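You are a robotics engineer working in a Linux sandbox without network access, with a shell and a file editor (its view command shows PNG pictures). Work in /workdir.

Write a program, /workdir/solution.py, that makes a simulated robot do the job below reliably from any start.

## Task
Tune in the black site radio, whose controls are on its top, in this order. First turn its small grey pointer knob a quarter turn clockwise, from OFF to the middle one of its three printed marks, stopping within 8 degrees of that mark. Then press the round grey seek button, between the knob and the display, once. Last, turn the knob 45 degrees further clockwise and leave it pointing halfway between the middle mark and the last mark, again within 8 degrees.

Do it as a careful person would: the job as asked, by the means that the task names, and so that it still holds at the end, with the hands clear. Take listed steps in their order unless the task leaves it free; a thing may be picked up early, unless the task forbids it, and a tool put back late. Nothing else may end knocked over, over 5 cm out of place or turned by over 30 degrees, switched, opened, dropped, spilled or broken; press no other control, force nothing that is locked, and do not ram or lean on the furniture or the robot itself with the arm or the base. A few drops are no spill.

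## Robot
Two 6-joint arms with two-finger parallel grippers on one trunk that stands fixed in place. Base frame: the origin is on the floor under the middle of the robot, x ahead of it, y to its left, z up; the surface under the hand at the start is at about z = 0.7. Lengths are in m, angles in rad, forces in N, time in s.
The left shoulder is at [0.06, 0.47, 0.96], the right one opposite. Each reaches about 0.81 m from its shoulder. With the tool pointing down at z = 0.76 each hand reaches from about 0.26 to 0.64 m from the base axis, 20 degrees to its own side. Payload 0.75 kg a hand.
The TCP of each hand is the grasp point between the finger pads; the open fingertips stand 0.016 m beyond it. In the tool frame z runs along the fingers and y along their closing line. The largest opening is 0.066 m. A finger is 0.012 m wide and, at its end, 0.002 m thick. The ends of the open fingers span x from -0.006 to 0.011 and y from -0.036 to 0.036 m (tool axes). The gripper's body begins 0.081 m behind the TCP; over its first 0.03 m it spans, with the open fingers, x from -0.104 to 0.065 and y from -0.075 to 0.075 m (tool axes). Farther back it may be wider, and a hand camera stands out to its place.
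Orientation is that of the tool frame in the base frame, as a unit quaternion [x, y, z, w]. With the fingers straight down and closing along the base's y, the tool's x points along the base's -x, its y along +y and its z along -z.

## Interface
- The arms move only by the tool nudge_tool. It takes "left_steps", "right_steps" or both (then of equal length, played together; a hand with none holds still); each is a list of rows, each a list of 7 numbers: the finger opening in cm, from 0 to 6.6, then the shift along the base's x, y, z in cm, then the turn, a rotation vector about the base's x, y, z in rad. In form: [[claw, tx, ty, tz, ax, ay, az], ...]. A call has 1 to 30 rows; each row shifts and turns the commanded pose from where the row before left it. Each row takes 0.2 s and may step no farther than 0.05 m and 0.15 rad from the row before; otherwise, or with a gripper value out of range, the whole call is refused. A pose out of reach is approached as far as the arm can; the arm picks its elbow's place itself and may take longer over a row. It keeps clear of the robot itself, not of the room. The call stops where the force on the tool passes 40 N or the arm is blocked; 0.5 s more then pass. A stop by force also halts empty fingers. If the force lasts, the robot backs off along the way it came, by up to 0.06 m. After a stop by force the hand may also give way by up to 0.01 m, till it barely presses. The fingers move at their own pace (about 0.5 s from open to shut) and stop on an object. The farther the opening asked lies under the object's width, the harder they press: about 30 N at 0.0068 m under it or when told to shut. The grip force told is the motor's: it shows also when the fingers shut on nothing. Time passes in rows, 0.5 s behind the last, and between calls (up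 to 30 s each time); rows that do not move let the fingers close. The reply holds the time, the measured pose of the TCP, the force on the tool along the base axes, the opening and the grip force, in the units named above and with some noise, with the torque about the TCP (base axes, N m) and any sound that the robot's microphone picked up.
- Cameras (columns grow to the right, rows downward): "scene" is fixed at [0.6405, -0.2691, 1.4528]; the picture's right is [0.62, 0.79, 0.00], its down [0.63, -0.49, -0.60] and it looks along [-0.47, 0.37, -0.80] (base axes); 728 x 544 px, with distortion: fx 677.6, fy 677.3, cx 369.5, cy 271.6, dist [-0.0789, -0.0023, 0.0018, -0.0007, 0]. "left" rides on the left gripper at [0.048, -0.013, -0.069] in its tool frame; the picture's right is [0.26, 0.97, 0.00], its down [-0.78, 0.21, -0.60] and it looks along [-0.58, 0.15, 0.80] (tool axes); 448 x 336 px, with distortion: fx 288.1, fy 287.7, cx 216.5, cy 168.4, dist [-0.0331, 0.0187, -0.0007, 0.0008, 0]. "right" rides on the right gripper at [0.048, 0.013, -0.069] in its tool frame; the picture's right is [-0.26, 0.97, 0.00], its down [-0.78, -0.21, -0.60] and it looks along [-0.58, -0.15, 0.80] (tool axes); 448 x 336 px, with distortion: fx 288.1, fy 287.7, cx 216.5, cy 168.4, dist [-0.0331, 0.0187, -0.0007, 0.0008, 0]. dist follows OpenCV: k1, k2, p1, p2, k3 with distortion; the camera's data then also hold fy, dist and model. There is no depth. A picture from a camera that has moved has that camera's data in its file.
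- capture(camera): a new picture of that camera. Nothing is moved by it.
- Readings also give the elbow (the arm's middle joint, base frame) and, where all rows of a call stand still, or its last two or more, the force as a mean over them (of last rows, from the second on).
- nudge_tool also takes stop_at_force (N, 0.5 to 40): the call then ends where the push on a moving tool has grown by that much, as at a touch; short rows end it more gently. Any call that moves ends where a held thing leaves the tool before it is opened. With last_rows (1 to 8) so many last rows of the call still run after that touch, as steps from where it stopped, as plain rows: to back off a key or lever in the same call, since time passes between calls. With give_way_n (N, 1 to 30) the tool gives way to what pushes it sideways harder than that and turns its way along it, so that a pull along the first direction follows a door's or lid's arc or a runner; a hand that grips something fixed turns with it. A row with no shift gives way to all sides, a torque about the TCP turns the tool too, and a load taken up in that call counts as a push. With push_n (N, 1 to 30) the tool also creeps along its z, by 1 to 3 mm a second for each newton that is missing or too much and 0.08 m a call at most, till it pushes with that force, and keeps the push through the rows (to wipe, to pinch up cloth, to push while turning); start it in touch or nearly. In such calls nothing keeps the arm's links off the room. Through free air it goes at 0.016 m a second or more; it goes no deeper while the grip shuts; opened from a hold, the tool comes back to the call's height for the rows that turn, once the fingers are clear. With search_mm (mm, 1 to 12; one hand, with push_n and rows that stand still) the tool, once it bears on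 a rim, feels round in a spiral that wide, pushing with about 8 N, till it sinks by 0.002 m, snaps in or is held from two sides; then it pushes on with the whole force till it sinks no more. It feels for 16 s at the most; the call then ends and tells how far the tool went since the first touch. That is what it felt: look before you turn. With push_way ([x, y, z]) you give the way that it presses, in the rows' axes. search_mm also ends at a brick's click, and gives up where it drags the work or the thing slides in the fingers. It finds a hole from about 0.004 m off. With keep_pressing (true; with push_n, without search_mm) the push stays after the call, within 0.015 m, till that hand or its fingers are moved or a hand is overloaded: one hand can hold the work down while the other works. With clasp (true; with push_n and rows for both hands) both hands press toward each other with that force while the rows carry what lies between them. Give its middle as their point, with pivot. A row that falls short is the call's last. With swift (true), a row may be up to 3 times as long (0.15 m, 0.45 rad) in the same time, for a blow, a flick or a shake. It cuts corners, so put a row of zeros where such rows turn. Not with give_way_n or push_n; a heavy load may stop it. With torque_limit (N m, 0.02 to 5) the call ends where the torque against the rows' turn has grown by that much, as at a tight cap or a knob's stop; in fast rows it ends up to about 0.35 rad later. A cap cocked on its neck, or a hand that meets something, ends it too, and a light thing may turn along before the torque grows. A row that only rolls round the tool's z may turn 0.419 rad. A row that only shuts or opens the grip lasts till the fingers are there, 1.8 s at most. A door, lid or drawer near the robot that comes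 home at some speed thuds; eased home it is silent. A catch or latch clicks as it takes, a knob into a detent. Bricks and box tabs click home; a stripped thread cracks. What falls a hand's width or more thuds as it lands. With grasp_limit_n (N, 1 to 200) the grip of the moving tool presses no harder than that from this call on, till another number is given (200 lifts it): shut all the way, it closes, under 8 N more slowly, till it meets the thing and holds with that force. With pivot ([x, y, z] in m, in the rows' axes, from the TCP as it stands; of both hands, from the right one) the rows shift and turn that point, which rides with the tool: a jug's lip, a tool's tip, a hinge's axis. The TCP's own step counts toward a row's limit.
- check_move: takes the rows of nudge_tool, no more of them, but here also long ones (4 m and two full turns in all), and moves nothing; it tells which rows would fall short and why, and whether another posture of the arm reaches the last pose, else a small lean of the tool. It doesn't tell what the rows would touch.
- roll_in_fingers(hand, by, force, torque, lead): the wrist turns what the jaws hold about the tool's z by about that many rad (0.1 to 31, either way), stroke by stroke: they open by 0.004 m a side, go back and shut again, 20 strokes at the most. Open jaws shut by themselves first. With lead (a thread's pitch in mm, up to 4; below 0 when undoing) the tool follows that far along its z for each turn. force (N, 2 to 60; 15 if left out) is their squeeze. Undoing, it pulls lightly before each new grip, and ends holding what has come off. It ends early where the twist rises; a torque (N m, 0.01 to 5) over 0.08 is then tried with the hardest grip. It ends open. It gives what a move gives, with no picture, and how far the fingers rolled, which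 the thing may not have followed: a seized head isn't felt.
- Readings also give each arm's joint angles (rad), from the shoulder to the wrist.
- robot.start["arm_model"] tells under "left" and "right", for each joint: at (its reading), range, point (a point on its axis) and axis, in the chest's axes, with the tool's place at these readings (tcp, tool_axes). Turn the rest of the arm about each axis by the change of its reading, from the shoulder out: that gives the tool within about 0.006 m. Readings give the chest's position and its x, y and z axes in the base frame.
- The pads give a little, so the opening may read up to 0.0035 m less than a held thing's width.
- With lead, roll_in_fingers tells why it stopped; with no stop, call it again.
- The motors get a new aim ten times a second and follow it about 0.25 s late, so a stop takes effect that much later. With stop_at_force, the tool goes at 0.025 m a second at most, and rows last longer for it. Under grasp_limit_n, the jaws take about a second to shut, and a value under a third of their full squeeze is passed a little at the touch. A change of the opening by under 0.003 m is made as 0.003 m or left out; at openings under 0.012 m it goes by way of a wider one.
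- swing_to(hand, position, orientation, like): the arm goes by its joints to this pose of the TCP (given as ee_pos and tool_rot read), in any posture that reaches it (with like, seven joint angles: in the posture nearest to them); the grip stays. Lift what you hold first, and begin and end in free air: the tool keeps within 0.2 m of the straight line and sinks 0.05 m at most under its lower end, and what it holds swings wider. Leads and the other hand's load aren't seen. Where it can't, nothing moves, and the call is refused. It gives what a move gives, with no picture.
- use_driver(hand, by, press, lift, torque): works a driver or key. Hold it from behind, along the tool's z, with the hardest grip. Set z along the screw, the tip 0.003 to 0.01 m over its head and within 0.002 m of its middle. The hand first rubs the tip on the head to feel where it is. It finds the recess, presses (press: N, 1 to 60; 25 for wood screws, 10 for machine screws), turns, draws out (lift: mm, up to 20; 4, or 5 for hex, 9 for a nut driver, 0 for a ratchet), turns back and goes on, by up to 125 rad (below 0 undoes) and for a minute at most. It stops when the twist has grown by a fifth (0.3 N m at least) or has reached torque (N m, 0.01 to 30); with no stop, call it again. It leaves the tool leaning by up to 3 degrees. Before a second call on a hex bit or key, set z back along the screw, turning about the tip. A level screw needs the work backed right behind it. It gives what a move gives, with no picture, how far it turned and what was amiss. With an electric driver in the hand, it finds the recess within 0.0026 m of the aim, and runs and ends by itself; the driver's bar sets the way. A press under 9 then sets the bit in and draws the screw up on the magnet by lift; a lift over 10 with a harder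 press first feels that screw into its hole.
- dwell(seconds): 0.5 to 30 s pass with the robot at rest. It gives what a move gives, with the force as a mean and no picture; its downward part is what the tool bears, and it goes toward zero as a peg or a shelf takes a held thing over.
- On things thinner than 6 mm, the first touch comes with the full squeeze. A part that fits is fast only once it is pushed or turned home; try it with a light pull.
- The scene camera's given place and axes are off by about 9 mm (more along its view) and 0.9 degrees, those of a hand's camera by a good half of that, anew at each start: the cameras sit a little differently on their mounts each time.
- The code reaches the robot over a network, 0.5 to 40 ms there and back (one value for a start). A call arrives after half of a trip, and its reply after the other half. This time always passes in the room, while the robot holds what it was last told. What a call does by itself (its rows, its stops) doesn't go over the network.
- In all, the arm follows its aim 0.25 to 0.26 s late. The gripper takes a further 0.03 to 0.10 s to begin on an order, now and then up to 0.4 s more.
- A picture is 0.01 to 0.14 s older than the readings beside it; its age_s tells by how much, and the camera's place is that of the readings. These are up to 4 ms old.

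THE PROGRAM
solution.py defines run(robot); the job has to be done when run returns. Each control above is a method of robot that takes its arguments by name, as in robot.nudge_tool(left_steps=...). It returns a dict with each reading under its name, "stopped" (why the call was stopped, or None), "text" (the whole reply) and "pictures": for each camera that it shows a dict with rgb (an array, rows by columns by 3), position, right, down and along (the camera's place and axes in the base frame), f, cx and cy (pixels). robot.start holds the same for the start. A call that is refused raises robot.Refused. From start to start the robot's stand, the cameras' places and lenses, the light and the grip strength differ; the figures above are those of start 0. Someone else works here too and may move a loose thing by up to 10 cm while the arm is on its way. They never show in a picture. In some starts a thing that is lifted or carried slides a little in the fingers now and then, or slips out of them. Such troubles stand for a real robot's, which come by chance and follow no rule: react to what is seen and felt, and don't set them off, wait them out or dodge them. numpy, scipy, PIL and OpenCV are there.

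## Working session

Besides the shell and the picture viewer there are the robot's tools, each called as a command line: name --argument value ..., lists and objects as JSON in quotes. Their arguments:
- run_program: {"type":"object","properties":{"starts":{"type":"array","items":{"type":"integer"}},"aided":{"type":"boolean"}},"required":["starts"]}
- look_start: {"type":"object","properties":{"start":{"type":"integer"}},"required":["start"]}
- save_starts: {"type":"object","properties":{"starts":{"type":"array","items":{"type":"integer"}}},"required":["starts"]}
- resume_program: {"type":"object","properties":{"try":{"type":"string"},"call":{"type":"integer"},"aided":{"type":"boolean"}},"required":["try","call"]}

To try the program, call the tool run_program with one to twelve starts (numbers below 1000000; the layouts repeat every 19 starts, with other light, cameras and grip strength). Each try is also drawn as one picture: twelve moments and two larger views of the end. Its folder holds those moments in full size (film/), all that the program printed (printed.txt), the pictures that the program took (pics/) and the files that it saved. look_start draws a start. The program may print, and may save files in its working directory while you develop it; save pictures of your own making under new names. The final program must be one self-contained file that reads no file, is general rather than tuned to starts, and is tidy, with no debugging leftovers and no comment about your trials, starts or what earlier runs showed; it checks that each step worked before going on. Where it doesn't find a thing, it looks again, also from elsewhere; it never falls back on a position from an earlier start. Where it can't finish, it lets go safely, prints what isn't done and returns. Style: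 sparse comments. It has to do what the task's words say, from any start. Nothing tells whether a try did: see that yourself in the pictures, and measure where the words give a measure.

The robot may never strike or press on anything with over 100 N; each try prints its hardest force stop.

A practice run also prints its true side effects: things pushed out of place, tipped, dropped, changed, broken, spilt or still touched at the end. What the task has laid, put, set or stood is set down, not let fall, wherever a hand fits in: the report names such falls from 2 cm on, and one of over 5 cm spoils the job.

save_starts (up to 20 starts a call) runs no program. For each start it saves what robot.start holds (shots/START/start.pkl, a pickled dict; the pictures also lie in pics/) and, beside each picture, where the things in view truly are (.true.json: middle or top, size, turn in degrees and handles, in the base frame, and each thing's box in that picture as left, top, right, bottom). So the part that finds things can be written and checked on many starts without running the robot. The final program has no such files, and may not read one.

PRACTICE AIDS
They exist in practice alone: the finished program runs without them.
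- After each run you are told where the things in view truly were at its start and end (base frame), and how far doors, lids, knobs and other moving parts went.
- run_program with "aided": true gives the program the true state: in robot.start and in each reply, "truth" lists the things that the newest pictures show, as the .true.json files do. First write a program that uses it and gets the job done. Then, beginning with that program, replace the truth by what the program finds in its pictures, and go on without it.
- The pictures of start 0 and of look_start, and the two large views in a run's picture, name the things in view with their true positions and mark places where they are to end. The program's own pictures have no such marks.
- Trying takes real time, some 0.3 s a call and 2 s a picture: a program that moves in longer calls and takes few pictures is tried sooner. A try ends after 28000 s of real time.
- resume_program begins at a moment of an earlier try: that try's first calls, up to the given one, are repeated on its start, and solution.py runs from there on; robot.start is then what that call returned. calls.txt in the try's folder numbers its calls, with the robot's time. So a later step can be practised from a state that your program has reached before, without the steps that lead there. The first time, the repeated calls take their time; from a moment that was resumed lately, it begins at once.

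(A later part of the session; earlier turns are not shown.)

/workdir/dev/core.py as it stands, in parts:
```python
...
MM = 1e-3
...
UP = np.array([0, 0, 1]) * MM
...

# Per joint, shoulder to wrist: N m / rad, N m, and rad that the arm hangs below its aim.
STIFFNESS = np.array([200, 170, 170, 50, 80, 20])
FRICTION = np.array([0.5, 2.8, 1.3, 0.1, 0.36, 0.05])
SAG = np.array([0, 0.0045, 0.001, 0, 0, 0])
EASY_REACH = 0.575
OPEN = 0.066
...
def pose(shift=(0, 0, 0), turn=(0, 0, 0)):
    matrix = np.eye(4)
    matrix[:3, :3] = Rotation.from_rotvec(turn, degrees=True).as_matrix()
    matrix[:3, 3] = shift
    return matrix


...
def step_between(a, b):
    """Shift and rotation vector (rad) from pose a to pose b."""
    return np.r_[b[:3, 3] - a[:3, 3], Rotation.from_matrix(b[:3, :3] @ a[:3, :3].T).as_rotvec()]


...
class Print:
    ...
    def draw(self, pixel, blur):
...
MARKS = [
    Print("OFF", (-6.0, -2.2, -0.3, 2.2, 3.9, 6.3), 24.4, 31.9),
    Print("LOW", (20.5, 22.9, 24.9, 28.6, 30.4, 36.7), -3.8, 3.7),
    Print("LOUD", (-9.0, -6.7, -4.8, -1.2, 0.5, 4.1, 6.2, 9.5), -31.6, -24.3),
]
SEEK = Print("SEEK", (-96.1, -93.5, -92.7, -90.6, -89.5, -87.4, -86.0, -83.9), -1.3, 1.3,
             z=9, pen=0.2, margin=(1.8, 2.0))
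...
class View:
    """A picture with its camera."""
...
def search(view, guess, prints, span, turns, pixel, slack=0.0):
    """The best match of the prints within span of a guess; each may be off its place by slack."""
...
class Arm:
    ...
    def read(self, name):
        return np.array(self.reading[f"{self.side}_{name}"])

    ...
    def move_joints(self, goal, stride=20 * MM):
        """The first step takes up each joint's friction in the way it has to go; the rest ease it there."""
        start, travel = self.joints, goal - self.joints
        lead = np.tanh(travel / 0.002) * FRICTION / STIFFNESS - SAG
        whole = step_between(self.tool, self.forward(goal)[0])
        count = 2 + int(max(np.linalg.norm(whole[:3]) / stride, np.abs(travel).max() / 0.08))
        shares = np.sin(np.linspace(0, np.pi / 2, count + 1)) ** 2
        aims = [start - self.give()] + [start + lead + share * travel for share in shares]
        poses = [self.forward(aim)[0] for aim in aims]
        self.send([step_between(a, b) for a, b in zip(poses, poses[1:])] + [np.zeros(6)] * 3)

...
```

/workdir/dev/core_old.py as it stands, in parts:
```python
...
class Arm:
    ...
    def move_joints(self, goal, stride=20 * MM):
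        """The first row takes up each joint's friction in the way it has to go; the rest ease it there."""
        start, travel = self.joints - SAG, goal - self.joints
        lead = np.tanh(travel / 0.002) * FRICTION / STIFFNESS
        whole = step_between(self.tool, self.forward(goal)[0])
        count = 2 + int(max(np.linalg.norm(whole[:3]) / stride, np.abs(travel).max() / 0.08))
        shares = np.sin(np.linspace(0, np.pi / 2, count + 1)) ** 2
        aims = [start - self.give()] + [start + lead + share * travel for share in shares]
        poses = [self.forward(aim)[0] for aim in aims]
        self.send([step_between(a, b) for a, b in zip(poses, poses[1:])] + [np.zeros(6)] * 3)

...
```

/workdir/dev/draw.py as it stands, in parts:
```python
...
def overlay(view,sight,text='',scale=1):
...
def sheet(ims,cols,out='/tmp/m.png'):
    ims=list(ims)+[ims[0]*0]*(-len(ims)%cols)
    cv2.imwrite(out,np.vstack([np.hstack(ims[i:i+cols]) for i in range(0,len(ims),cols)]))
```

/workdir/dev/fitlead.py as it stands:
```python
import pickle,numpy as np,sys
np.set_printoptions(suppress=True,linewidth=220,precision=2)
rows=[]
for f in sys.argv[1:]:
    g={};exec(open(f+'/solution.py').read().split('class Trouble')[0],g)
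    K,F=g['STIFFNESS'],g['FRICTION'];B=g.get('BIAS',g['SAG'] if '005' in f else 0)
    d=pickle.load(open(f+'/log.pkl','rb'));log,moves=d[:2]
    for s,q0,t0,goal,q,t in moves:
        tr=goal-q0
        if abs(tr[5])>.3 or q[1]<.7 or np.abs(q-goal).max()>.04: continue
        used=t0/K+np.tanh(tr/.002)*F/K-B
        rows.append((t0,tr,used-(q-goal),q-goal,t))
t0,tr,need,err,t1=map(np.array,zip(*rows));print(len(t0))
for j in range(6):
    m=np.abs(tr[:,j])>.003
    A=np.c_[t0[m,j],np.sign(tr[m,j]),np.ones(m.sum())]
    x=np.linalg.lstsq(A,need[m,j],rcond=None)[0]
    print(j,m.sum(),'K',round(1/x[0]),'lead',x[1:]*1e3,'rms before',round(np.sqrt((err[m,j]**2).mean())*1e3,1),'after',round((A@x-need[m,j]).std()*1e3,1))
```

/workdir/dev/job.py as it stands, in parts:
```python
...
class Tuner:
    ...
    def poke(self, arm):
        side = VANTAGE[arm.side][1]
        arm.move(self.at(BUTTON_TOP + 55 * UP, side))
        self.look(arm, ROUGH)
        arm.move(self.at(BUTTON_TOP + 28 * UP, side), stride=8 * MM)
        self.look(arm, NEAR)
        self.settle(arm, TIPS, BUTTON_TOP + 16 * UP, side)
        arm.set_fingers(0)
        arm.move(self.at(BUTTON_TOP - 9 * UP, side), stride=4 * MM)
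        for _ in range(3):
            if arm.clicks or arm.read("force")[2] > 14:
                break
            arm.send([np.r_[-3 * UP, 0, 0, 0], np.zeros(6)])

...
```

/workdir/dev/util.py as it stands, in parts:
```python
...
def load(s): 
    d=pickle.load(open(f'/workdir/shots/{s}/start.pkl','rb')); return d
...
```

```bash
cd /workdir/dev; python - <<'E'
s=open('core.py').read()
s=s.replace('''# Per joint, shoulder to wrist: N m / rad, N m, and rad that the arm hangs below its aim.
STIFFNESS = np.array([200, 170, 170, 50, 80, 20])
FRICTION = np.array([0.5, 2.8, 1.3, 0.1, 0.36, 0.05])
SAG = np.array([0, 0.0045, 0.001, 0, 0, 0])
EASY_REACH = 0.575''','''# Per joint, shoulder to wrist: stiffness (N m / rad), friction and the load that helps it one way (N m),
# and how far the joint hangs below its aim (rad).
STIFFNESS = np.array([200, 160, 190, 50, 100, 25])
FRICTION = np.array([0.45, 3.6, 1.4, 0.1, 0.3, 0.05])
LOAD = np.array([0, 1.2, 0, 0, 0, 0])
SAG = np.array([0, 0.013, 0.009, 0, 0.003, 0])
EASY_REACH = 0.563''')
s=s.replace('''        start, travel = self.joints, goal - self.joints
        lead = np.tanh(travel / 0.002) * FRICTION / STIFFNESS - SAG''','''        start, travel = self.joints - SAG, goal - self.joints
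        lead = (np.tanh(travel / 0.002) * FRICTION - LOAD) / STIFFNESS''')
open('core.py','w').write(s)
s=open('job.py').read()
s=s.replace('BUTTON_TOP - 9 * UP','BUTTON_TOP - 12 * UP')
open('job.py','w').write(s)
s=open('fitlead.py').read()
s=s.replace("B=g.get('BIAS',g['SAG'] if '005' in f else 0)","B=g['LOAD']/K if 'LOAD' in g else g['SAG'] if '005' in f else 0")
open('fitlead.py','w').write(s)
E
cat core.py job.py harness.py > ../solution.py
cat > summ.py <<'E'
import pickle,numpy as np,sys,re
np.set_printoptions(suppress=True,linewidth=220,precision=1)
for f in sys.argv[1:]:
    log,moves,sights=pickle.load(open(f+'/log.pkl','rb'));txt=open(f+'/printed.txt').read()
    F=[(np.linalg.norm(r[s+'_force']),s[0],i) for i,(n,kw,r) in enumerate(log) if n=='nudge_tool' for s in('left','right') if s+'_steps' in kw]
    err=[]
    for i,c,old,span,P,a in sights:
        t=log[i][2].get('truth')
        err.append('X' if P is None else '-' if a is None else f"{a-t[0]['now']:.1f}" if t else f'{a:.0f}')
    print(f[-12:],'calls',len(log),'maxF %.0f %s %d'%max(F),'stops',[i for i,l in enumerate(log) if l[2].get('stopped')],'clicks',[i for i,l in enumerate(log) if l[2].get('heard')],
      'mount',re.findall(r'mount.*\] (\S+)',txt),'disp',re.findall(r'display (0\S+)',txt),re.findall(r'likeness (\S{4})',txt),'\n     ',' '.join(err),'|',txt.strip().split('\n')[-1])
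E
```

```text
(no output)
```

run_program --starts '[3,4,5,6,7,8]' --aided true

```text
start 3: the program ran to its end; ended at 118 s after 54 calls; force stops 0; side effects: none; picture: runs/006_start3/film.png
truly, at the start (base frame, m): radio volume knob middle [0.45, -0.09, 0.782], turned to 0.0 degrees (shut 0.0, open 180.0); radio seek button middle [0.45, 0.0, 0.775], slid to -0.0 (shut 0.0, open 0.004); site radio middle [0.45, 0.0, 0.759], turned -90.0 degrees
truly, at the end (base frame, m): radio volume knob middle [0.454, -0.088, 0.782], turned to 134.6 degrees (shut 0.0, open 180.0); radio seek button middle [0.453, 0.002, 0.775], slid to -0.0 (shut 0.0, open 0.004); site radio middle [0.453, 0.002, 0.759], turned -89.0 degrees
truly, parts that move: radio volume knob turns from 0 (shut) to 180 (open) degrees: 0 at the start, 0 to 134.6 on the way, 134.6 at the end; radio seek button slides from 0 (shut) to 4 (open) mm: -0 at the start, -0 to 4 on the way, -0 at the end
F [16.5 14.4 -2.4] w 0.066
sight 23 [-3.8  4.1  0.4] 90.4 pads [ 60.4 -25.7  99.9] tips [ 63.7 -25.7  92.9] [89.8, -0.0]
   r t=56.8 err [ 0.1 -0.6  7. ] [ 0.2 -0.5  0. ] F [12.4  9.8  0.6] w 0.066
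   l t=60.4 err [ 0.8  0.3 -5. ] [0.3 0.6 0.2] F [-15.3  16.9  -1.9] w 0.066
mount [-0.62 -1.82 -0.88 -0.16 -0.07  0.16] 0.73
sight 26 [ 0.5  7.6 -6.9] 90.0 pads [-195.   -38.2   95.1] tips [-198.2  -38.7   88. ] [89.8, -0.0]
   l t=64.9 err [-2.2  0.6 -4.4] [0.4 0.6 0.2] F [-15.2  20.4   1. ] w 0.066
sight 28 [ 2.6 -1.5  2.9] 90.6 pads [-90.   -5.7  64. ] tips [-92.   -4.6  56.5] [89.8, -0.0]
   l t=67.4 err [ 1.1 -0.3  1.8] [-0.4 -0.2 -0.1] F [-5.9  3.8  4.1] w 0.066
sight 30 [-0.5 -0.4 -0.1] 89.9 pads [-88.3   0.2  46.2] tips [-90.2   1.5  38.8] [89.8, -0.0]
   l t=69.7 err [-0.8 -0.2 -1.4] [ 0.1 -0.1  0. ] F [-9.  13.8  3.9] w 0.066
sight 32 [-0.1 -0.8  0.1] 90.1 pads [-88.5  -2.   31. ] tips [-90.6  -0.7  23.6] [89.8, -0.0]
   >> 34 click None
   l t=74.7 err [ 1.2 -2.4  9.2] [-0.7 -0.5  0.1] F [-13.2  14.9   9.1] w 0.0
   l t=77.1 err [ 4.2 -3.3  7.2] [-0.8 -0.6  0.2] F [-2.   2.4 -7.3] w 0.0
   l t=81.8 err [ 0.3 -2.   5.6] [-0.6 -0.3 -0. ] F [ 15.4 -17.8  -3.3] w 0.0657
sight 38 [-1.5  3.3 -3.7] 89.9 pads [-196.6  -28.7  106.1] tips [-199.9  -28.6   99.1] [89.9, -0.0]
display likeness 0.5830129
   l t=86.2 err [-0.9 -0.2  5.2] [-0.4 -0.7 -0.2] F [ 11.2 -11.1   0.8] w 0.0657
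   r t=89.3 err [-0.2 -1.1 -1.4] [ 0.1 -0.2 -0.2] F [-10.8  -9.6   2. ] w 0.066
sight 41 [ 0.1 -8.8  6.6] 90.5 pads [ 50.2 -36.2  86. ] tips [ 53.4 -36.1  78.8] [89.9, -0.0]
   r t=93.2 err [-1.6  1.  -4.6] [-0.5  0.4 -0. ] F [-18.  -17.2  -0.4] w 0.066
sight 43 [ 3.2 -1.8  1. ] 90.6 pads [-3.2 -5.  59.2] tips [ 0.3 -5.1 52.2] [89.9, -0.0]
   r t=96.0 err [-2.6  0.1 -0.6] [-0.3  0.   0. ] F [2.5 3.6 5.3] w 0.066
sight 45 [ 1.1 -0.2  0.2] 90.7 pads [-0.4 -3.7 34.1] tips [ 3.1 -3.8 27.1] [89.9, -0.0]
   r t=98.4 err [ 1.  -0.2 -0.6] [-0.1  0.5  0.5] F [-16.8 -14.6   3.9] w 0.066
sight 47 [ 0.3 -0.1  0. ] 90.7 pads [ 0.2  0.6 22.4] tips [ 3.6  0.5 15.4] [89.9, -0.0]
   r t=106.0 err [ 0.5 -0.2  0.2] [-1.1 -0.6  0.2] F [-8.2 -7.1 -7.1] w 0.0109
   r t=109.9 err [1.5 0.8 0.9] [ 0.  -0.3 -0.2] F [-0.3 -0.5 -8.7] w 0.066
   r t=113.7 err [-0.1  0.   2.2] [-0.1  0.  -0.3] F [16.2 13.8 -2.5] w 0.066
sight 53 [-4.9  2.8  0.2] 133.9 pads [ 59.9 -25.6  99. ] tips [ 63.2 -25.7  92. ] [134.6, -0.0]
   r t=117.8 err [ 0.8 -0.7  7.7] [ 0.4 -0.6  0.1] F [12.1  9.9 -0.1] w 0.066
The radio is tuned in.

start 4: the program ran to its end; ended at 96 s after 44 calls; force stops 0; side effects: none; picture: runs/006_start4/film.png
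truly, at the start (base frame, m): radio volume knob middle [0.5, -0.09, 0.782], turned to 0.0 degrees (shut 0.0, open 180.0); radio seek button middle [0.5, 0.0, 0.775], slid to -0.0 (shut 0.0, open 0.004); site radio middle [0.5, 0.0, 0.759], turned -90.0 degrees
truly, at the end (base frame, m): radio volume knob middle [0.498, -0.091, 0.782], turned to 89.7 degrees (shut 0.0, open 180.0); radio seek button middle [0.499, -0.001, 0.775], slid to -0.0 (shut 0.0, open 0.004); site radio middle [0.499, -0.001, 0.759], turned -90.0 degrees; tool battery middle [0.452, 0.565, 0.773], turned -155.0 degrees; battery charger middle [0.45, 0.57, 0.728], turned -155.0 degrees
truly, parts that move: radio volume knob turns from 0 (shut) to 180 (open) degrees: 0 at the start, 0 to 89.7 on the way, 89.7 at the end; radio seek button slides from 0 (shut) to 4 (open) mm: -0 at the start, -0 to -0 on the way, -0 at the end
7  2.6 25. ] [0.0, -0.0]
   r t=37.8 err [-1.   0.6 -1.5] [-0.2  0.2  0.1] F [3.1 3.2 4.2] w 0.066
sight 17 [ 0.1 -0.4  0.4] -0.2 pads [-0.8 -1.  21.1] tips [-1.3  2.9 14.4] [0.0, -0.0]
   >> 19 click None
   r t=47.7 err [-0.4 -0.  -0.1] [-0.3  0.2  0.4] F [-5.5 -4.1 -7. ] w 0.0114
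   r t=51.4 err [0.5 0.6 3.6] [ 0.3 -0.3 -0. ] F [-3.4 -2.6 -8.2] w 0.066
   r t=53.7 err [0.8 1.8 5.6] [ 0.6 -0.5 -0.1] F [19.2 15.6 -2.2] w 0.066
sight 23 [-5.7  1.5  0.6] 90.4 pads [ 57.1 -23.1 101.8] tips [ 60.4 -23.   94.8] [89.7, -0.0]
   r t=58.3 err [0.3 0.3 8.8] [ 0.5 -0.8  0. ] F [12.5 10.1  1.4] w 0.066
   l t=62.2 err [-0.3  1.5 -4.2] [ 0.4  0.2 -0.2] F [-17.2  16.1  -1.6] w 0.066
mount [ 6.27  1.19 -3.32  0.12  0.05 -0.18] 0.84
sight 26 [18.9 -9.1  4.3] 90.0 pads [-210.9  -44.8   95.4] tips [-214.5  -45.2   88.5] [89.7, -0.0]
   l t=66.9 err [-2.9  0.1 -2.8] [ 0.7  0.2 -0.2] F [-15.9  18.    2.3] w 0.066
NO SIGHT 28 the left camera does not find the radio's controls
   l t=69.7 err [-0.8  0.1  0.6] [-0.   0.2 -0.1] F [ 7.9 -6.6 -5.3] w 0.066
sight 30 [-0.8 -1.5  0.8] 90.2 pads [-202.6  -29.8   98. ] tips [-206.   -29.8   91. ] [89.7, -0.0]
display likeness 0.9946038
   l t=73.4 err [ 1.1  3.  -0.3] [ 0.3 -0.1  0.2] F [-15.8  18.3   1.9] w 0.066
NO SIGHT 32 the left camera does not find the radio's controls
   l t=76.3 err [ 0.  -0.1  0.5] [-0.3  0.1  0.3] F [ 18.8 -18.1  -3.3] w 0.066
sight 34 [-0.  -0.   0.2] 90.0 pads [-201.5  -29.9   97.1] tips [-204.9  -29.9   90.1] [89.7, -0.0]
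display likeness 0.993901
   l t=79.9 err [-1.   0.6 -0.3] [ 0.3 -0.   0. ] F [-15.8  18.2   1.3] w 0.066
NO SIGHT 36 the left camera does not find the radio's controls
   l t=82.7 err [-0.5 -1.5 -0.3] [-0.2  0.2 -0.1] F [ 18.4 -17.7  -3.5] w 0.066
sight 38 [ 0.2 -0.3  0.2] 89.7 pads [-200.3  -30.8   96.8] tips [-203.6  -30.8   89.8] [89.7, -0.0]
display likeness 0.9934655
   l t=86.4 err [-0.1  1.8  0.1] [ 0.4  0.1 -0.3] F [-15.4  18.4   1.2] w 0.066
NO SIGHT 40 the left camera does not find the radio's controls
   l t=89.2 err [-0.8 -0.1 -1.8] [-0.1 -0.   0.4] F [ 19.9 -17.7  -2.7] w 0.066
sight 42 [-0.5  0.6  0.2] 89.6 pads [-201.2  -30.8   94.4] tips [-204.5  -30.8   87.4] [89.7, -0.0]
display likeness 0.99276626
Stopped: the left camera does not find the radio's controls. Not done: press the seek button; turn the knob on by 45 degrees.
   r t=91.8 err [-0.1  0.8  0.2] [-0.  -0.3  0.1] F [1.6 2.3 7.4] w 0.066
   l t=95.8 err [3.  0.1 9.8] [-0.8 -0.9  0.6] F [12.4 -9.7  0.9] w 0.066

start 5: the program ran to its end; ended at 125 s after 58 calls; force stops 0; side effects: none; picture: runs/006_start5/film.png
truly, at the start (base frame, m): radio volume knob middle [0.5, -0.04, 0.782], turned to 0.0 degrees (shut 0.0, open 180.0); radio seek button middle [0.5, 0.05, 0.775], slid to -0.0 (shut 0.0, open 0.004); site radio middle [0.5, 0.05, 0.759], turned -90.0 degrees
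truly, at the end (base frame, m): radio volume knob middle [0.504, -0.037, 0.782], turned to 134.1 degrees (shut 0.0, open 180.0); radio seek button middle [0.503, 0.053, 0.775], slid to -0.0 (shut 0.0, open 0.004); site radio middle [0.503, 0.053, 0.759], turned -89.0 degrees; battery charger middle [0.45, 0.62, 0.728], turned -155.0 degrees
truly, parts that move: radio volume knob turns from 0 (shut) to 180 (open) degrees: 0 at the start, 0 to 134.1 on the way, 134.1 at the end; radio seek button slides from 0 (shut) to 4 (open) mm: -0 at the start, -0 to 4 on the way, -0 at the end
 92.8 pads [-203.5   -8.8   86.9] tips [-206.6   -8.7   79.8] [90.9, -0.0]
   l t=66.8 err [-1.4  0.3 -0.6] [ 0.4  0.3 -0.6] F [-17.3  17.4   1.9] w 0.0659
sight 28 [-7.4  0.9  6.9] 90.9 pads [-87.1   3.9  63.8] tips [-89.2   5.2  56.4] [90.9, -0.0]
   l t=69.3 err [ 1.  -1.8  1.5] [-0.4 -0.5  0.3] F [ 5.4 -5.4  5.2] w 0.0659
sight 30 [-0.4 -0.1 -0.1] 90.9 pads [-86.    0.2  46. ] tips [-88.1   1.4  38.6] [90.9, -0.0]
   l t=71.6 err [-0.7 -1.7 -0.1] [-0.1  0.3  0. ] F [-20.5  18.2   1.2] w 0.0659
sight 32 [-0.4  0.3  0.1] 90.9 pads [-85.8  -1.5  31.9] tips [-88.   -0.4  24.6] [90.9, -0.0]
   l t=73.7 err [-1.2 -1.  -2.6] [-0.   0.4  0. ] F [ 22.4 -21.8  -4.9] w 0.0659
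sight 34 [ 0.1  0.1 -0.1] 90.8 pads [-86.7  -2.6  29.8] tips [-89.   -1.6  22.5] [90.9, -0.0]
   >> 36 click None
   l t=78.7 err [-0.  -0.7  7.9] [-0.3 -0.4  0.1] F [-17.1  15.1   7. ] w 0.0
   l t=80.9 err [ 1.1 -1.6 -0.2] [-0.1  0.  -0. ] F [-1.7  1.6 -9.2] w 0.0
   l t=85.6 err [ 0.2 -0.4  6.4] [-0.7  0.   0.3] F [ 7.8 -6.8 -5.9] w 0.0659
sight 40 [ 7.9  4.4 -2.7] 91.3 pads [-198.4  -37.2  104.1] tips [-201.6  -37.3   97. ] [90.8, -0.0]
display likeness 0.55060524
   l t=89.9 err [1.5 0.4 5.5] [-0.5 -0.7  0. ] F [ 12.4 -10.2  -0.2] w 0.0659
   r t=94.1 err [-1.5 -0.8 -5. ] [-0.9  0.4  0.2] F [-20.7 -18.5  -2.1] w 0.0659
sight 43 [-3.7 -9.1  0.2] 91.5 pads [ 56.7 -24.6  88.1] tips [ 59.6 -23.9  80.9] [90.8, -0.0]
   r t=97.6 err [-1.4 -0.5 -2.5] [-0.  -0.1  0.7] F [5.3 4.7 6.2] w 0.0659
sight 45 [-6.3  4.7  1.6] 92.5 pads [ 3.7  3.9 60.9] tips [ 5.4  5.6 53.6] [90.8, -0.0]
   r t=100.4 err [0.6 1.7 2.8] [ 0.3 -0.1 -0.5] F [-18.7 -17.5   2.7] w 0.0659
sight 47 [-0.2  0.1 -0.6] 92.1 pads [-1.5  0.8 38.5] tips [ 0.1  2.2 31. ] [90.8, -0.0]
   r t=102.7 err [-1.2 -0.9 -1.7] [-0.4  0.   0.1] F [-4.6 -5.   3.9] w 0.0659
sight 49 [ 0.6  0.4 -0.1] 91.9 pads [ 1.4 -1.7 21.3] tips [ 3.2 -0.3 13.8] [90.8, -0.0]
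   r t=104.9 err [-0.  -1.1 -1.2] [-0.3  0.1  0.5] F [12.5 12.9 -5.2] w 0.0659
sight 51 [ 0.   0.2 -0.1] 91.7 pads [ 1.2 -0.  21.8] tips [ 3.   1.4 14.4] [90.8, -0.0]
   r t=112.3 err [0.1 0.2 0.6] [-0.7 -0.7 -0.4] F [-3.8 -4.4 -4.5] w 0.0112
   r t=116.2 err [-0.1 -0.5 -2.9] [-0.1 -0.1  0.3] F [-1.8 -2.5 -8.8] w 0.0659
   r t=119.9 err [-0.8  0.4  1.8] [ 0.1  0.  -0.3] F [20.5 19.  -2. ] w 0.0659
sight 57 [ 5.4 -7.  -0.9] 133.1 pads [ 52.6 -35.   99.4] tips [ 55.4 -34.7  92.1] [134.1, -0.0]
   r t=125.0 err [ 2.4 -0.7 10.8] [ 0.9 -1.   0.1] F [12.4 10.   1.7] w 0.0659
The radio is tuned in.

start 6: the program ran to its end; ended at 117 s after 54 calls; force stops 0; side effects: none; picture: runs/006_start6/film.png
truly, at the start (base frame, m): radio volume knob middle [0.45, -0.09, 0.782], turned to 0.0 degrees (shut 0.0, open 180.0); radio seek button middle [0.45, 0.0, 0.775], slid to -0.0 (shut 0.0, open 0.004); site radio middle [0.45, 0.0, 0.759], turned -90.0 degrees
truly, at the end (base frame, m): radio volume knob middle [0.448, -0.091, 0.782], turned to 135.2 degrees (shut 0.0, open 180.0); radio seek button middle [0.448, -0.001, 0.775], slid to -0.0 (shut 0.0, open 0.004); site radio middle [0.448, -0.001, 0.759], turned -90.0 degrees; tool battery middle [0.402, 0.565, 0.773], turned -155.0 degrees; battery charger middle [0.4, 0.57, 0.728], turned -155.0 degrees
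truly, parts that move: radio volume knob turns from 0 (shut) to 180 (open) degrees: 0 at the start, 0 to 135.2 on the way, 135.2 at the end; radio seek button slides from 0 (shut) to 4 (open) mm: -0 at the start, -0 to 4 on the way, -0 at the end
1] F [16.  15.1 -3.3] w 0.0661
sight 23 [2.4 0.2 3.2] 90.2 pads [ 57.3 -31.3  97. ] tips [ 60.6 -31.3  89.9] [89.6, -0.0]
   r t=56.2 err [ 0.8 -1.3  5.3] [ 0.5 -0.4  0.2] F [11.   9.1 -2.4] w 0.0661
   l t=59.7 err [ 0.4  0.6 -4.6] [0.4 0.6 0.1] F [-16.9  16.8  -2.1] w 0.0661
mount [ 1.35 -0.19 -0.81 -0.04  0.02  0.09] 0.84
sight 26 [-2.3 -9.3 -4.5] 90.0 pads [-210.4  -19.9  101.2] tips [-214.   -20.    94.3] [89.6, -0.0]
   l t=64.4 err [-3.   1.1 -3.7] [ 0.6  0.1 -0.2] F [-9.6 12.6  2.1] w 0.0661
sight 28 [0.8 0.2 1.3] 89.4 pads [-88.8  -4.9  66.7] tips [-90.8  -3.7  59.3] [89.6, -0.0]
   l t=67.0 err [-0.4 -0.2 -1. ] [ 0.2  0.2 -0.3] F [-17.9  19.7   2.7] w 0.0661
sight 30 [-0.3 -0.  -0.1] 89.7 pads [-87.8  -1.4  43.3] tips [-89.9  -0.2  35.9] [89.6, -0.0]
   l t=69.2 err [-0.4  0.3 -0.5] [ 0.1  0.  -0.3] F [ 3.4 -4.1  4.8] w 0.0661
sight 32 [-0.4 -0.4 -0. ] 89.8 pads [-88.6  -1.2  31.9] tips [-90.7  -0.1  24.5] [89.6, -0.0]
   >> 34 click None
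   l t=74.0 err [ 1.8 -2.3  8.2] [-0.8 -0.9  0.5] F [-1.6  1.8  9.4] w 0.0
   l t=76.2 err [ 2.7 -3.1  7.2] [-0.4 -0.4 -0. ] F [-4.   4.2 -8.3] w 0.0
   l t=80.8 err [-0.1 -1.3  5.2] [-0.5 -0.4  0.3] F [ 15.6 -17.8  -3.5] w 0.0657
sight 38 [ 0.3  0.3 -1.1] 89.5 pads [-199.9  -30.8  103.1] tips [-203.3  -30.7   96.1] [89.6, -0.0]
display likeness 0.5740469
   l t=85.3 err [ 0.3 -0.1  5.8] [-0.6 -0.6 -0.4] F [12.1 -9.6  0.9] w 0.0657
   r t=88.4 err [-0.1  0.1 -0.9] [ 0.1 -0.3 -0.2] F [-10.8  -9.8   1.2] w 0.0661
sight 41 [2.1 9.5 4.1] 90.4 pads [ 65.1 -31.4  93. ] tips [ 68.6 -31.2  86.1] [89.6, -0.0]
   r t=92.2 err [-0.8 -0.4 -3.7] [-0.2  0.4  0. ] F [-16.3 -17.7  -0.2] w 0.0661
sight 43 [-3.8  0.1 -2.7] 90.6 pads [ 0.1  2.4 64.1] tips [ 3.5  2.3 57.1] [89.6, -0.0]
   r t=95.0 err [-0.7 -0.8 -0.5] [-0.2  0.2 -0.3] F [1.  0.2 5.6] w 0.0661
sight 45 [ 0.1 -1.1  0.1] 90.6 pads [-0.1 -0.9 34.4] tips [ 3.3 -1.  27.4] [89.6, -0.0]
   r t=97.6 err [-0.9 -0.4  0.2] [-0.2  0.2  0.1] F [2.7 2.8 5.4] w 0.0661
sight 47 [-0.3 -0.1  0.1] 90.6 pads [ 0.3 -0.7 23.2] tips [ 3.7 -0.8 16.2] [89.6, -0.0]
   r t=105.0 err [-0.7 -0.2 -0. ] [-0.4 -0.1 -0.3] F [-13.3 -13.   -6.7] w 0.011
   r t=108.8 err [-0.1  0.  -0.8] [-0.1  0.1  0.1] F [ 0.   0.5 -8.7] w 0.0657
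   r t=112.6 err [-0.1  1.2  3.9] [ 0.5 -0.1 -0.2] F [14.7 15.1 -2.9] w 0.0657
sight 53 [3.1 0.7 2.8] 134.4 pads [ 56.8 -32.6  97.9] tips [ 60.1 -32.6  90.9] [135.2, -0.0]
   r t=116.7 err [-0.2  0.6  5.7] [ 0.3 -0.4  0.3] F [11.9 10.2 -1.4] w 0.0657
The radio is tuned in.

start 7: the program ran to its end; ended at 132 s after 62 calls; force stops 0; side effects: none; picture: runs/006_start7/film.png
truly, at the start (base frame, m): radio volume knob middle [0.5, -0.09, 0.782], turned to 0.0 degrees (shut 0.0, open 180.0); radio seek button middle [0.5, 0.0, 0.775], slid to -0.0 (shut 0.0, open 0.004); site radio middle [0.5, 0.0, 0.759], turned -90.0 degrees
truly, at the end (base frame, m): radio volume knob middle [0.499, -0.09, 0.782], turned to 135.2 degrees (shut 0.0, open 180.0); radio seek button middle [0.5, 0.0, 0.775], slid to -0.0 (shut 0.0, open 0.004); site radio middle [0.5, 0.0, 0.759], turned -90.0 degrees; tool battery middle [0.452, 0.565, 0.773], turned -155.0 degrees; battery charger middle [0.45, 0.57, 0.728], turned -155.0 degrees
truly, parts that move: radio volume knob turns from 0 (shut) to 180 (open) degrees: 0 at the start, 0 to 135.2 on the way, 135.2 at the end; radio seek button slides from 0 (shut) to 4 (open) mm: -0 at the start, -0 to 4 on the way, -0 at the end
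.3] F [ 18.1 -14.5  -1.9] w 0.066
NO SIGHT 30 the left camera does not find the radio's controls
   l t=70.4 err [-0.3  0.8 -0.9] [0.1 0.2 0.1] F [-17.8  18.4  -1.4] w 0.066
NO SIGHT 32 the left camera does not find the radio's controls
   l t=73.9 err [1.  0.3 4.8] [-0.4 -0.7 -0.1] F [ 14.4 -15.   -2.5] w 0.066
sight 34 [-1.7 -1.5  5.9] 90.3 pads [-206.1  -99.5   98.3] tips [-209.4  -98.7   91.3] [90.0, -0.0]
   l t=78.1 err [-2.5  0.4 -4.4] [0.4 0.4 0.1] F [-16.7  16.8   1.2] w 0.066
sight 36 [-2.1 -0.3  2.3] 90.1 pads [-89.6  -3.2  65.1] tips [-90.8  -1.2  57.7] [90.0, -0.0]
   l t=80.7 err [ 0.1  1.1 -1.7] [ 0.   0.1 -0.2] F [-10.5   9.8   2.6] w 0.066
sight 38 [ 1.5  0.7 -0.1] 89.8 pads [-89.3  -3.1  42.8] tips [-90.5  -1.2  35.3] [90.0, -0.0]
   l t=83.0 err [ 0.3  1.1 -1.8] [ 0.4  0.1 -0.4] F [-15.7  17.4   3.6] w 0.066
sight 40 [0.6 0.7 0. ] 89.8 pads [-89.4  -2.1  30.6] tips [-90.7  -0.2  23.2] [90.0, -0.0]
   >> 42 click None
   l t=88.0 err [ 2.1 -0.7  8.5] [-0.3 -0.6 -0.2] F [ 2.8  1.8 11. ] w 0.0
   l t=90.3 err [ 5.2 -3.3  8.7] [-1.  -0.7  0.6] F [-1.3 -0.1 -9.9] w 0.0
   l t=95.1 err [0.  2.  4.6] [ 0.1 -0.1  0.1] F [ 8.9 -8.5 -5.2] w 0.066
sight 46 [-1.6 -5.8  4. ] 90.0 pads [-208.6  -29.2   99.2] tips [-212.   -29.3   92.2] [90.0, -0.0]
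display likeness 0.53401566
   l t=100.0 err [-0.7  0.9  8.5] [-0.8 -0.9  0.1] F [11.5 -8.6  0.5] w 0.066
   r t=104.0 err [-0.6 -1.3 -5.4] [-0.3  0.4  0.2] F [-21.  -15.4  -3. ] w 0.0658
sight 49 [  4.1   4.7 -13.6] 90.5 pads [ 62.  -24.7 108.2] tips [ 65.6 -25.2 101.3] [90.0, -0.0]
   r t=107.3 err [-0.4 -0.  -3.6] [-0.3  0.2  0. ] F [-8.4 -7.4  2.8] w 0.0658
sight 51 [-3.   3.6  2.3] 91.1 pads [ 3.   1.9 58.9] tips [ 5.9  2.6 51.7] [90.0, -0.0]
   r t=110.1 err [-0.6 -0.4 -1. ] [-0.   0.1 -0.2] F [-12.2 -11.4   1.9] w 0.0658
sight 53 [-1.5  0.7  0.1] 90.9 pads [ 1.1  0.8 33.8] tips [ 4.   1.3 26.6] [90.0, -0.0]
   r t=112.4 err [-0.2 -0.5 -1.9] [-0.1  0.1 -0.1] F [-18.4 -18.3   3.1] w 0.0658
sight 55 [-0.4  0.5 -0.3] 91.2 pads [ 0.9  0.1 21.3] tips [ 3.8  0.5 14.1] [90.0, -0.0]
   r t=120.0 err [ 1.  -0.2 -0.7] [ 0.2 -0.5 -0.2] F [ 9.8  8.5 -2. ] w 0.011
   r t=124.1 err [-0.   0.1  2.5] [ 0.   0.  -0.2] F [-2.4 -1.4 -8.1] w 0.0657
   r t=127.8 err [-1.2  0.9  3. ] [ 0.2  0.3 -0. ] F [19.2 16.2 -0.4] w 0.0657
sight 61 [ 4.6 -3.6 -0.1] 134.5 pads [ 53.  -35.4 100.1] tips [ 56.3 -35.4  93. ] [135.2, -0.0]
   r t=132.2 err [ 2.6  1.  12.5] [ 0.8 -1.6  0.2] F [12.6 11.5  2. ] w 0.0657
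The radio is tuned in.

start 8: the program ran to its end; ended at 132 s after 60 calls; force stops 0; side effects: none; picture: runs/006_start8/film.png
truly, at the start (base frame, m): radio volume knob middle [0.5, -0.04, 0.782], turned to 0.0 degrees (shut 0.0, open 180.0); radio seek button middle [0.5, 0.05, 0.775], slid to -0.0 (shut 0.0, open 0.004); site radio middle [0.5, 0.05, 0.759], turned -90.0 degrees
truly, at the end (base frame, m): radio volume knob middle [0.502, -0.039, 0.782], turned to 134.4 degrees (shut 0.0, open 180.0); radio seek button middle [0.502, 0.051, 0.775], slid to -0.0 (shut 0.0, open 0.004); site radio middle [0.502, 0.051, 0.759], turned -90.0 degrees
truly, parts that move: radio volume knob turns from 0 (shut) to 180 (open) degrees: 0 at the start, 0 to 134.4 on the way, 134.4 at the end; radio seek button slides from 0 (shut) to 4 (open) mm: -0 at the start, -0 to 4 on the way, -0 at the end
0.7] [0.  0.3 0.3] F [ 18.2 -11.1  -2.8] w 0.066
NO SIGHT 28 the left camera does not find the radio's controls
   l t=70.4 err [-0.3 -0.2 -1.2] [ 0.2  0.  -0.2] F [-16.9  14.7   0.6] w 0.066
NO SIGHT 30 the left camera does not find the radio's controls
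   l t=74.2 err [ 1.7 -0.7  6.1] [-0.5 -0.8 -0.1] F [ 15.2 -12.1  -1.4] w 0.066
sight 32 [ 5.4  8.8 -4.6] 89.7 pads [-200.5  -93.7  111.3] tips [-203.4  -94.   104.1] [90.6, -0.0]
   l t=78.3 err [-0.2 -1.   0.9] [-0.1 -0.1 -0.1] F [-17.1  17.1   0.9] w 0.066
sight 34 [-4.4 -6.5  2.9] 90.8 pads [-92.3   3.3  70.1] tips [-94.5   4.6  62.8] [90.6, -0.0]
   l t=81.1 err [-2.   0.6 -1.2] [0.1 0.  0.1] F [ 2.6 -2.3  4.2] w 0.066
sight 36 [-1.6 -0.7  0.1] 90.8 pads [-89.   -2.1  43.3] tips [-91.2  -0.9  35.9] [90.6, -0.0]
   l t=83.4 err [-0.4 -1.2 -1.3] [ 0.  -0.1  0. ] F [-9.7  9.1  4. ] w 0.066
sight 38 [-0.7 -0.3 -0.1] 90.5 pads [-86.9  -1.   31. ] tips [-89.1   0.1  23.7] [90.6, -0.0]
   >> 40 click None
   l t=88.4 err [-0.9 -1.7  8.4] [-0.8 -0.4 -0.3] F [ 2.4 -2.1 15.4] w 0.0
   l t=90.7 err [10.4 -6.1 15.6] [-1.4 -1.4  0.8] F [-0.2 -1.  -7.2] w 0.0
   l t=95.3 err [ 1.3 -0.2  7.2] [-0.6 -0.4  0.1] F [ 16.8 -14.   -3.8] w 0.066
sight 44 [ 7.9  6.1 -5. ] 90.1 pads [-197.   -35.2  107.7] tips [-200.2  -35.2  100.7] [90.6, -0.0]
display likeness 0.5545198
   l t=99.7 err [-0.7  1.1  6.2] [-0.4 -0.6  0.2] F [11.4 -9.1  0. ] w 0.066
   r t=103.7 err [ 1.  -1.1 -4.9] [-0.5  0.3 -0. ] F [-19.7 -18.9  -1.6] w 0.066
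sight 47 [-5.9 -7.   7.1] 91.2 pads [ 56.7 -28.1  79.5] tips [ 59.7 -27.6  72.3] [90.6, -0.0]
   r t=106.8 err [-3.3 -0.8 -3.6] [-0.2  0.5  0.1] F [-18.3 -18.6   1.4] w 0.066
sight 49 [-0.6  0.5  0.1] 91.6 pads [ 1.  -2.9 61.2] tips [ 2.9 -1.4 53.8] [90.6, -0.0]
   r t=109.5 err [-0.2  0.7  1.4] [ 0.1 -0.1 -0.1] F [-13.3 -11.9   3.3] w 0.066
sight 51 [-0.   0.5  0.1] 91.1 pads [-0.2 -0.3 36.3] tips [ 1.6  1.2 28.9] [90.6, -0.0]
   r t=111.8 err [0.9 1.3 1.1] [ 0.4 -0.3 -0.1] F [-2.3 -2.5  4.3] w 0.066
sight 53 [ 0.3  0.3 -0.2] 91.3 pads [-1.   0.6 24.3] tips [ 0.8  2.  16.9] [90.6, -0.0]
   r t=119.7 err [0.4 0.1 0.2] [ 0.  -0.2 -0.4] F [2.4 1.5 0.9] w 0.011
   r t=123.6 err [-0.6 -0.2  0.5] [ 0.4 -0.1 -0.5] F [-1.7 -1.6 -8.4] w 0.066
   r t=127.3 err [-0.5  1.7  2.1] [0.  0.2 0.2] F [16.6 15.2 -3.4] w 0.066
sight 59 [ 0.4 -1.5 -0.4] 133.5 pads [ 54.  -31.3  99.4] tips [ 57.1 -31.   92.3] [134.4, -0.0]
   r t=132.4 err [ 1.2 -2.   8.2] [ 0.5 -0.8 -0.2] F [12.6 11.7  1. ] w 0.066
The radio is tuned in.
```

```bash
cd /workdir/dev; python summ.py ../runs/006_start*; cat > shownos.py <<'E'
import pickle,numpy as np,sys,cv2,draw
from core import *
ims=[]
for f in sys.argv[1:]:
    log,moves,sights=pickle.load(open(f+'/log.pkl','rb'));n=0
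    for i,c,old,span,P,a in sights:
        if P is None or a is None:
            n+=1
            if n>3: break
            v=View(list(log[i][2]['pictures'].values())[0])
            if c is not None: v.camera=c
            im=draw.overlay(v,None,f'{f[-10:]} {i} {span} {P is None}')
            ims.append(im)
draw.sheet(ims,4)
E
python shownos.py ../runs/006_start*
```

```text
s/006_start3 calls 55 maxF 26 r 19 stops [] clicks [19, 34] mount ['0.83', '0.73'] disp ['0.71', '0.5', '0.84', '0.5'] ['0.58'] 
      1.4 -1.2 -0.4 -0.6 0.6 0.2 0.8 0.1 0.3 -0.0 0.6 0.7 0.8 0.8 -0.7 | The radio is tuned in.
s/006_start4 calls 45 maxF 27 l 41 stops [] clicks [19] mount ['0.87', '0.84'] disp ['0.69', '0.5', '0.87', '0.69'] ['0.99', '0.99', '0.99', '0.99'] 
      1.0 -0.8 -0.7 -0.2 0.7 0.3 X 0.5 X 0.3 X -0.0 X -0.1 |    l t=95.8 err [3.  0.1 9.8] [-0.8 -0.9  0.6] F [12.4 -9.7  0.9] w 0.066
s/006_start5 calls 59 maxF 32 l 33 stops [] clicks [19, 36] mount ['0.92', '0.81'] disp ['0.71', '0.51', '0.89', '0.71'] ['0.55'] 
      0.9 -0.9 -0.2 -0.2 0.8 1.9 -0.0 -0.0 0.0 -0.1 0.5 0.7 1.7 1.3 1.1 0.9 -1.0 | The radio is tuned in.
s/006_start6 calls 55 maxF 28 l 33 stops [] clicks [19, 34] mount ['0.91', '0.84'] disp ['0.8', '0.49', '0.8', '0.81'] ['0.57'] 
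      1.6 -0.6 -0.3 -0.4 0.6 0.4 -0.2 0.1 0.2 -0.1 0.8 1.0 1.0 1.0 -0.8 | The radio is tuned in.
s/006_start7 calls 63 maxF 32 r 18 stops [] clicks [21, 42] mount ['0.82', '0.79'] disp ['0.86', '0.48', '0.8', '0.86'] ['0.53'] 
      1.3 -1.3 -0.4 0.4 -0.5 0.4 X X X 0.3 0.1 -0.2 -0.2 0.0 0.5 1.1 0.9 1.2 -0.7 | The radio is tuned in.
s/006_start8 calls 61 maxF 30 r 22 stops [] clicks [19, 40] mount ['0.91', '0.88'] disp ['0.81', '0.51', '0.68', '0.81'] ['0.55'] 
      0.7 -0.7 -0.3 -0.1 0.8 X X X -0.9 0.2 0.2 -0.1 -0.5 0.6 1.0 0.5 0.7 -0.9 | The radio is tuned in.
```

View /tmp/m.png

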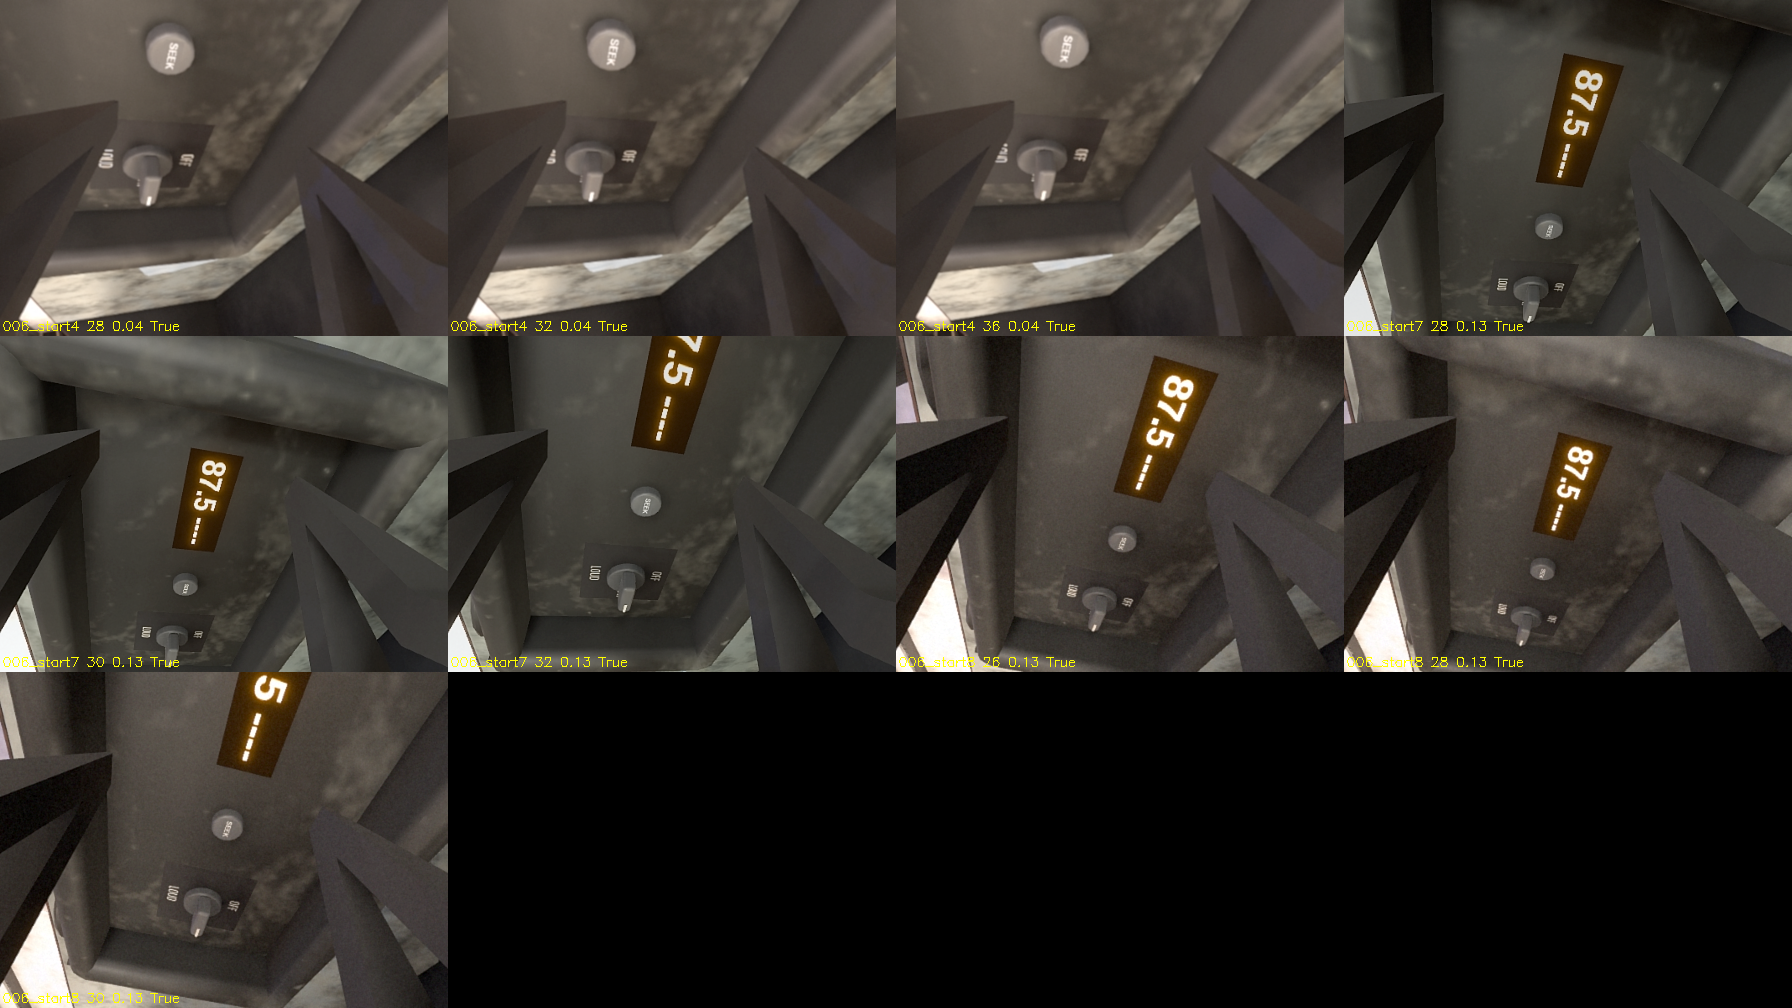

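```bash
cd /workdir/dev; cat > ds.py <<'E'
import pickle,numpy as np,glob
from core import View
def load(pattern):
    out=[]
    for f in sorted(sum((glob.glob(p) for p in pattern.split()),[])):
        log,moves,sights=pickle.load(open(f+'/log.pkl','rb'))
        for k,(i,c,old,span,P,a) in enumerate(sights):
            if c is None: continue
            side,p=list(log[i][2]['pictures'].items())[0];v=View(p);v.camera=c
            t=log[i][2].get('truth')
            nxt=next((s[4] for s in sights[k:] if s[4] is not None),None)
            out.append(dict(name=f'{f.split("/")[-1]}:{i}{side[0]}',view=v,guess=old,span=span,panel=P,angle=a,true=t[0]['now'] if t else None,next=nxt,side=side))
    return out
E
cat > t8.py <<'E'
import ds,core,numpy as np
from core import *
np.set_printoptions(suppress=True,linewidth=220,precision=2)
for d in ds.load('../runs/006_start[78]'):
    if d['panel'] is not None: continue
    for dz in(-12,-6,0,6,12):
        g=d['guess']@pose((0,0,dz*MM))
        m=search(d['view'],g,MARKS+[SEEK],d['span'],range(-36,37,3),.7*MM,3*MM)
        print(d['name'],dz,round(float(m.score),2),m.turn,[p.layout[0] for p in m.spots],step_between(d['next'],m.frame)[:3]*1e3,
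          [round(float(np.sqrt(search(d['view'],m.frame,[p],8*MM,[0],.7*MM).score)),2) for p in MARKS+[SEEK]])
E
python t8.py
```

```text
006_start7:28l -12 1.08 0 ['OFF', 'SEEK'] [  6.11 -32.41 -16.56] [0.74, 0.29, 0.45, 0.8]
006_start7:28l -6 1.49 0 ['OFF', 'SEEK'] [  3.61 -22.43 -11.02] [0.76, 0.31, 0.49, 0.82]
006_start7:28l 0 1.72 3 ['OFF', 'SEEK'] [  2.71 -15.21  -5.31] [0.81, 0.32, 0.77, 0.85]
006_start7:28l 6 1.88 3 ['OFF', 'LOUD', 'SEEK'] [  1.4  -10.16   0.46] [0.81, 0.33, 0.76, 0.82]
006_start7:28l 12 1.99 3 ['OFF', 'LOUD', 'SEEK'] [-0.87 -0.97  6.04] [0.81, 0.34, 0.77, 0.83]
006_start7:30l -12 0.93 0 ['OFF', 'SEEK'] [  9.01 -41.46 -16.1 ] [0.65, 0.36, 0.37, 0.78]
006_start7:30l -6 1.21 3 ['OFF', 'SEEK'] [  6.99 -34.09 -10.45] [0.74, 0.35, 0.56, 0.8]
006_start7:30l 0 1.52 3 ['OFF', 'SEEK'] [  5.33 -23.45  -4.89] [0.78, 0.35, 0.64, 0.8]
006_start7:30l 6 1.63 0 ['OFF', 'SEEK'] [  2.22 -14.33   0.65] [0.78, 0.39, 0.69, 0.82]
006_start7:30l 12 1.73 3 ['OFF', 'LOUD', 'SEEK'] [ 2.97 -6.33  6.42] [0.79, 0.39, 0.76, 0.81]
006_start7:32l -12 1.04 0 ['OFF', 'SEEK'] [  1.14 -24.77 -17.08] [0.73, 0.24, 0.38, 0.77]
006_start7:32l -6 1.46 0 ['OFF', 'SEEK'] [ -1.34 -17.59 -11.44] [0.77, 0.29, 0.42, 0.81]
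006_start7:32l 0 1.56 3 ['OFF', 'SEEK'] [ -0.39 -10.5   -5.63] [0.82, 0.31, 0.68, 0.79]
006_start7:32l 6 2.02 3 ['OFF', 'LOUD', 'SEEK'] [-2.27 -7.59  0.19] [0.85, 0.33, 0.75, 0.81]
006_start7:32l 12 2.05 3 ['OFF', 'LOUD', 'SEEK'] [-3.8   0.95  5.82] [0.82, 0.36, 0.78, 0.81]
006_start8:26l -12 2.06 0 ['OFF', 'LOUD', 'SEEK'] [ 2.82 -7.01 -7.52] [0.85, 0.44, 0.72, 0.87]
006_start8:26l -6 1.77 0 ['OFF', 'SEEK'] [ 0.82 -1.28 -1.61] [0.84, 0.48, 0.65, 0.89]
006_start8:26l 0 1.48 3 ['OFF', 'SEEK'] [-0.48  4.72  4.29] [0.78, 0.45, 0.49, 0.84]
006_start8:26l 6 1.12 3 ['SEEK'] [-2.07 10.37 10.2 ] [0.73, 0.46, 0.41, 0.8]
006_start8:26l 12 0.9 3 ['SEEK'] [-4.36 15.98 16.12] [0.6, 0.5, 0.29, 0.75]
006_start8:28l -12 1.67 0 ['OFF', 'SEEK'] [-2.77 -4.18 -7.5 ] [0.82, 0.38, 0.64, 0.88]
006_start8:28l -6 1.35 3 ['OFF', 'SEEK'] [-1.19  3.17 -1.67] [0.78, 0.41, 0.45, 0.84]
006_start8:28l 0 1.16 0 ['SEEK'] [-1.15 10.05  4.2 ] [0.76, 0.44, 0.41, 0.83]
006_start8:28l 6 0.96 -3 ['OFF'] [-3.91 29.06  9.85] [0.73, 0.4, 0.53, 0.2]
006_start8:28l 12 0.93 3 ['SEEK'] [-0.27 18.28 16.03] [0.33, 0.52, 0.21, 0.74]
006_start8:30l -12 2.28 3 ['OFF', 'LOUD', 'SEEK'] [ 1.34 -7.33 -7.49] [0.87, 0.37, 0.81, 0.87]
006_start8:30l -6 2.07 0 ['OFF', 'LOUD', 'SEEK'] [-1.28 -1.97 -1.57] [0.81, 0.37, 0.76, 0.85]
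006_start8:30l 0 1.74 3 ['OFF', 'SEEK'] [-1.05  1.89  4.36] [0.81, 0.41, 0.64, 0.88]
006_start8:30l 6 1.34 0 ['OFF', 'SEEK'] [-2.48 10.17 10.21] [0.78, 0.42, 0.58, 0.86]
006_start8:30l 12 1.16 3 ['SEEK'] [-1.96  9.79 16.21] [0.68, 0.48, 0.38, 0.82]
```

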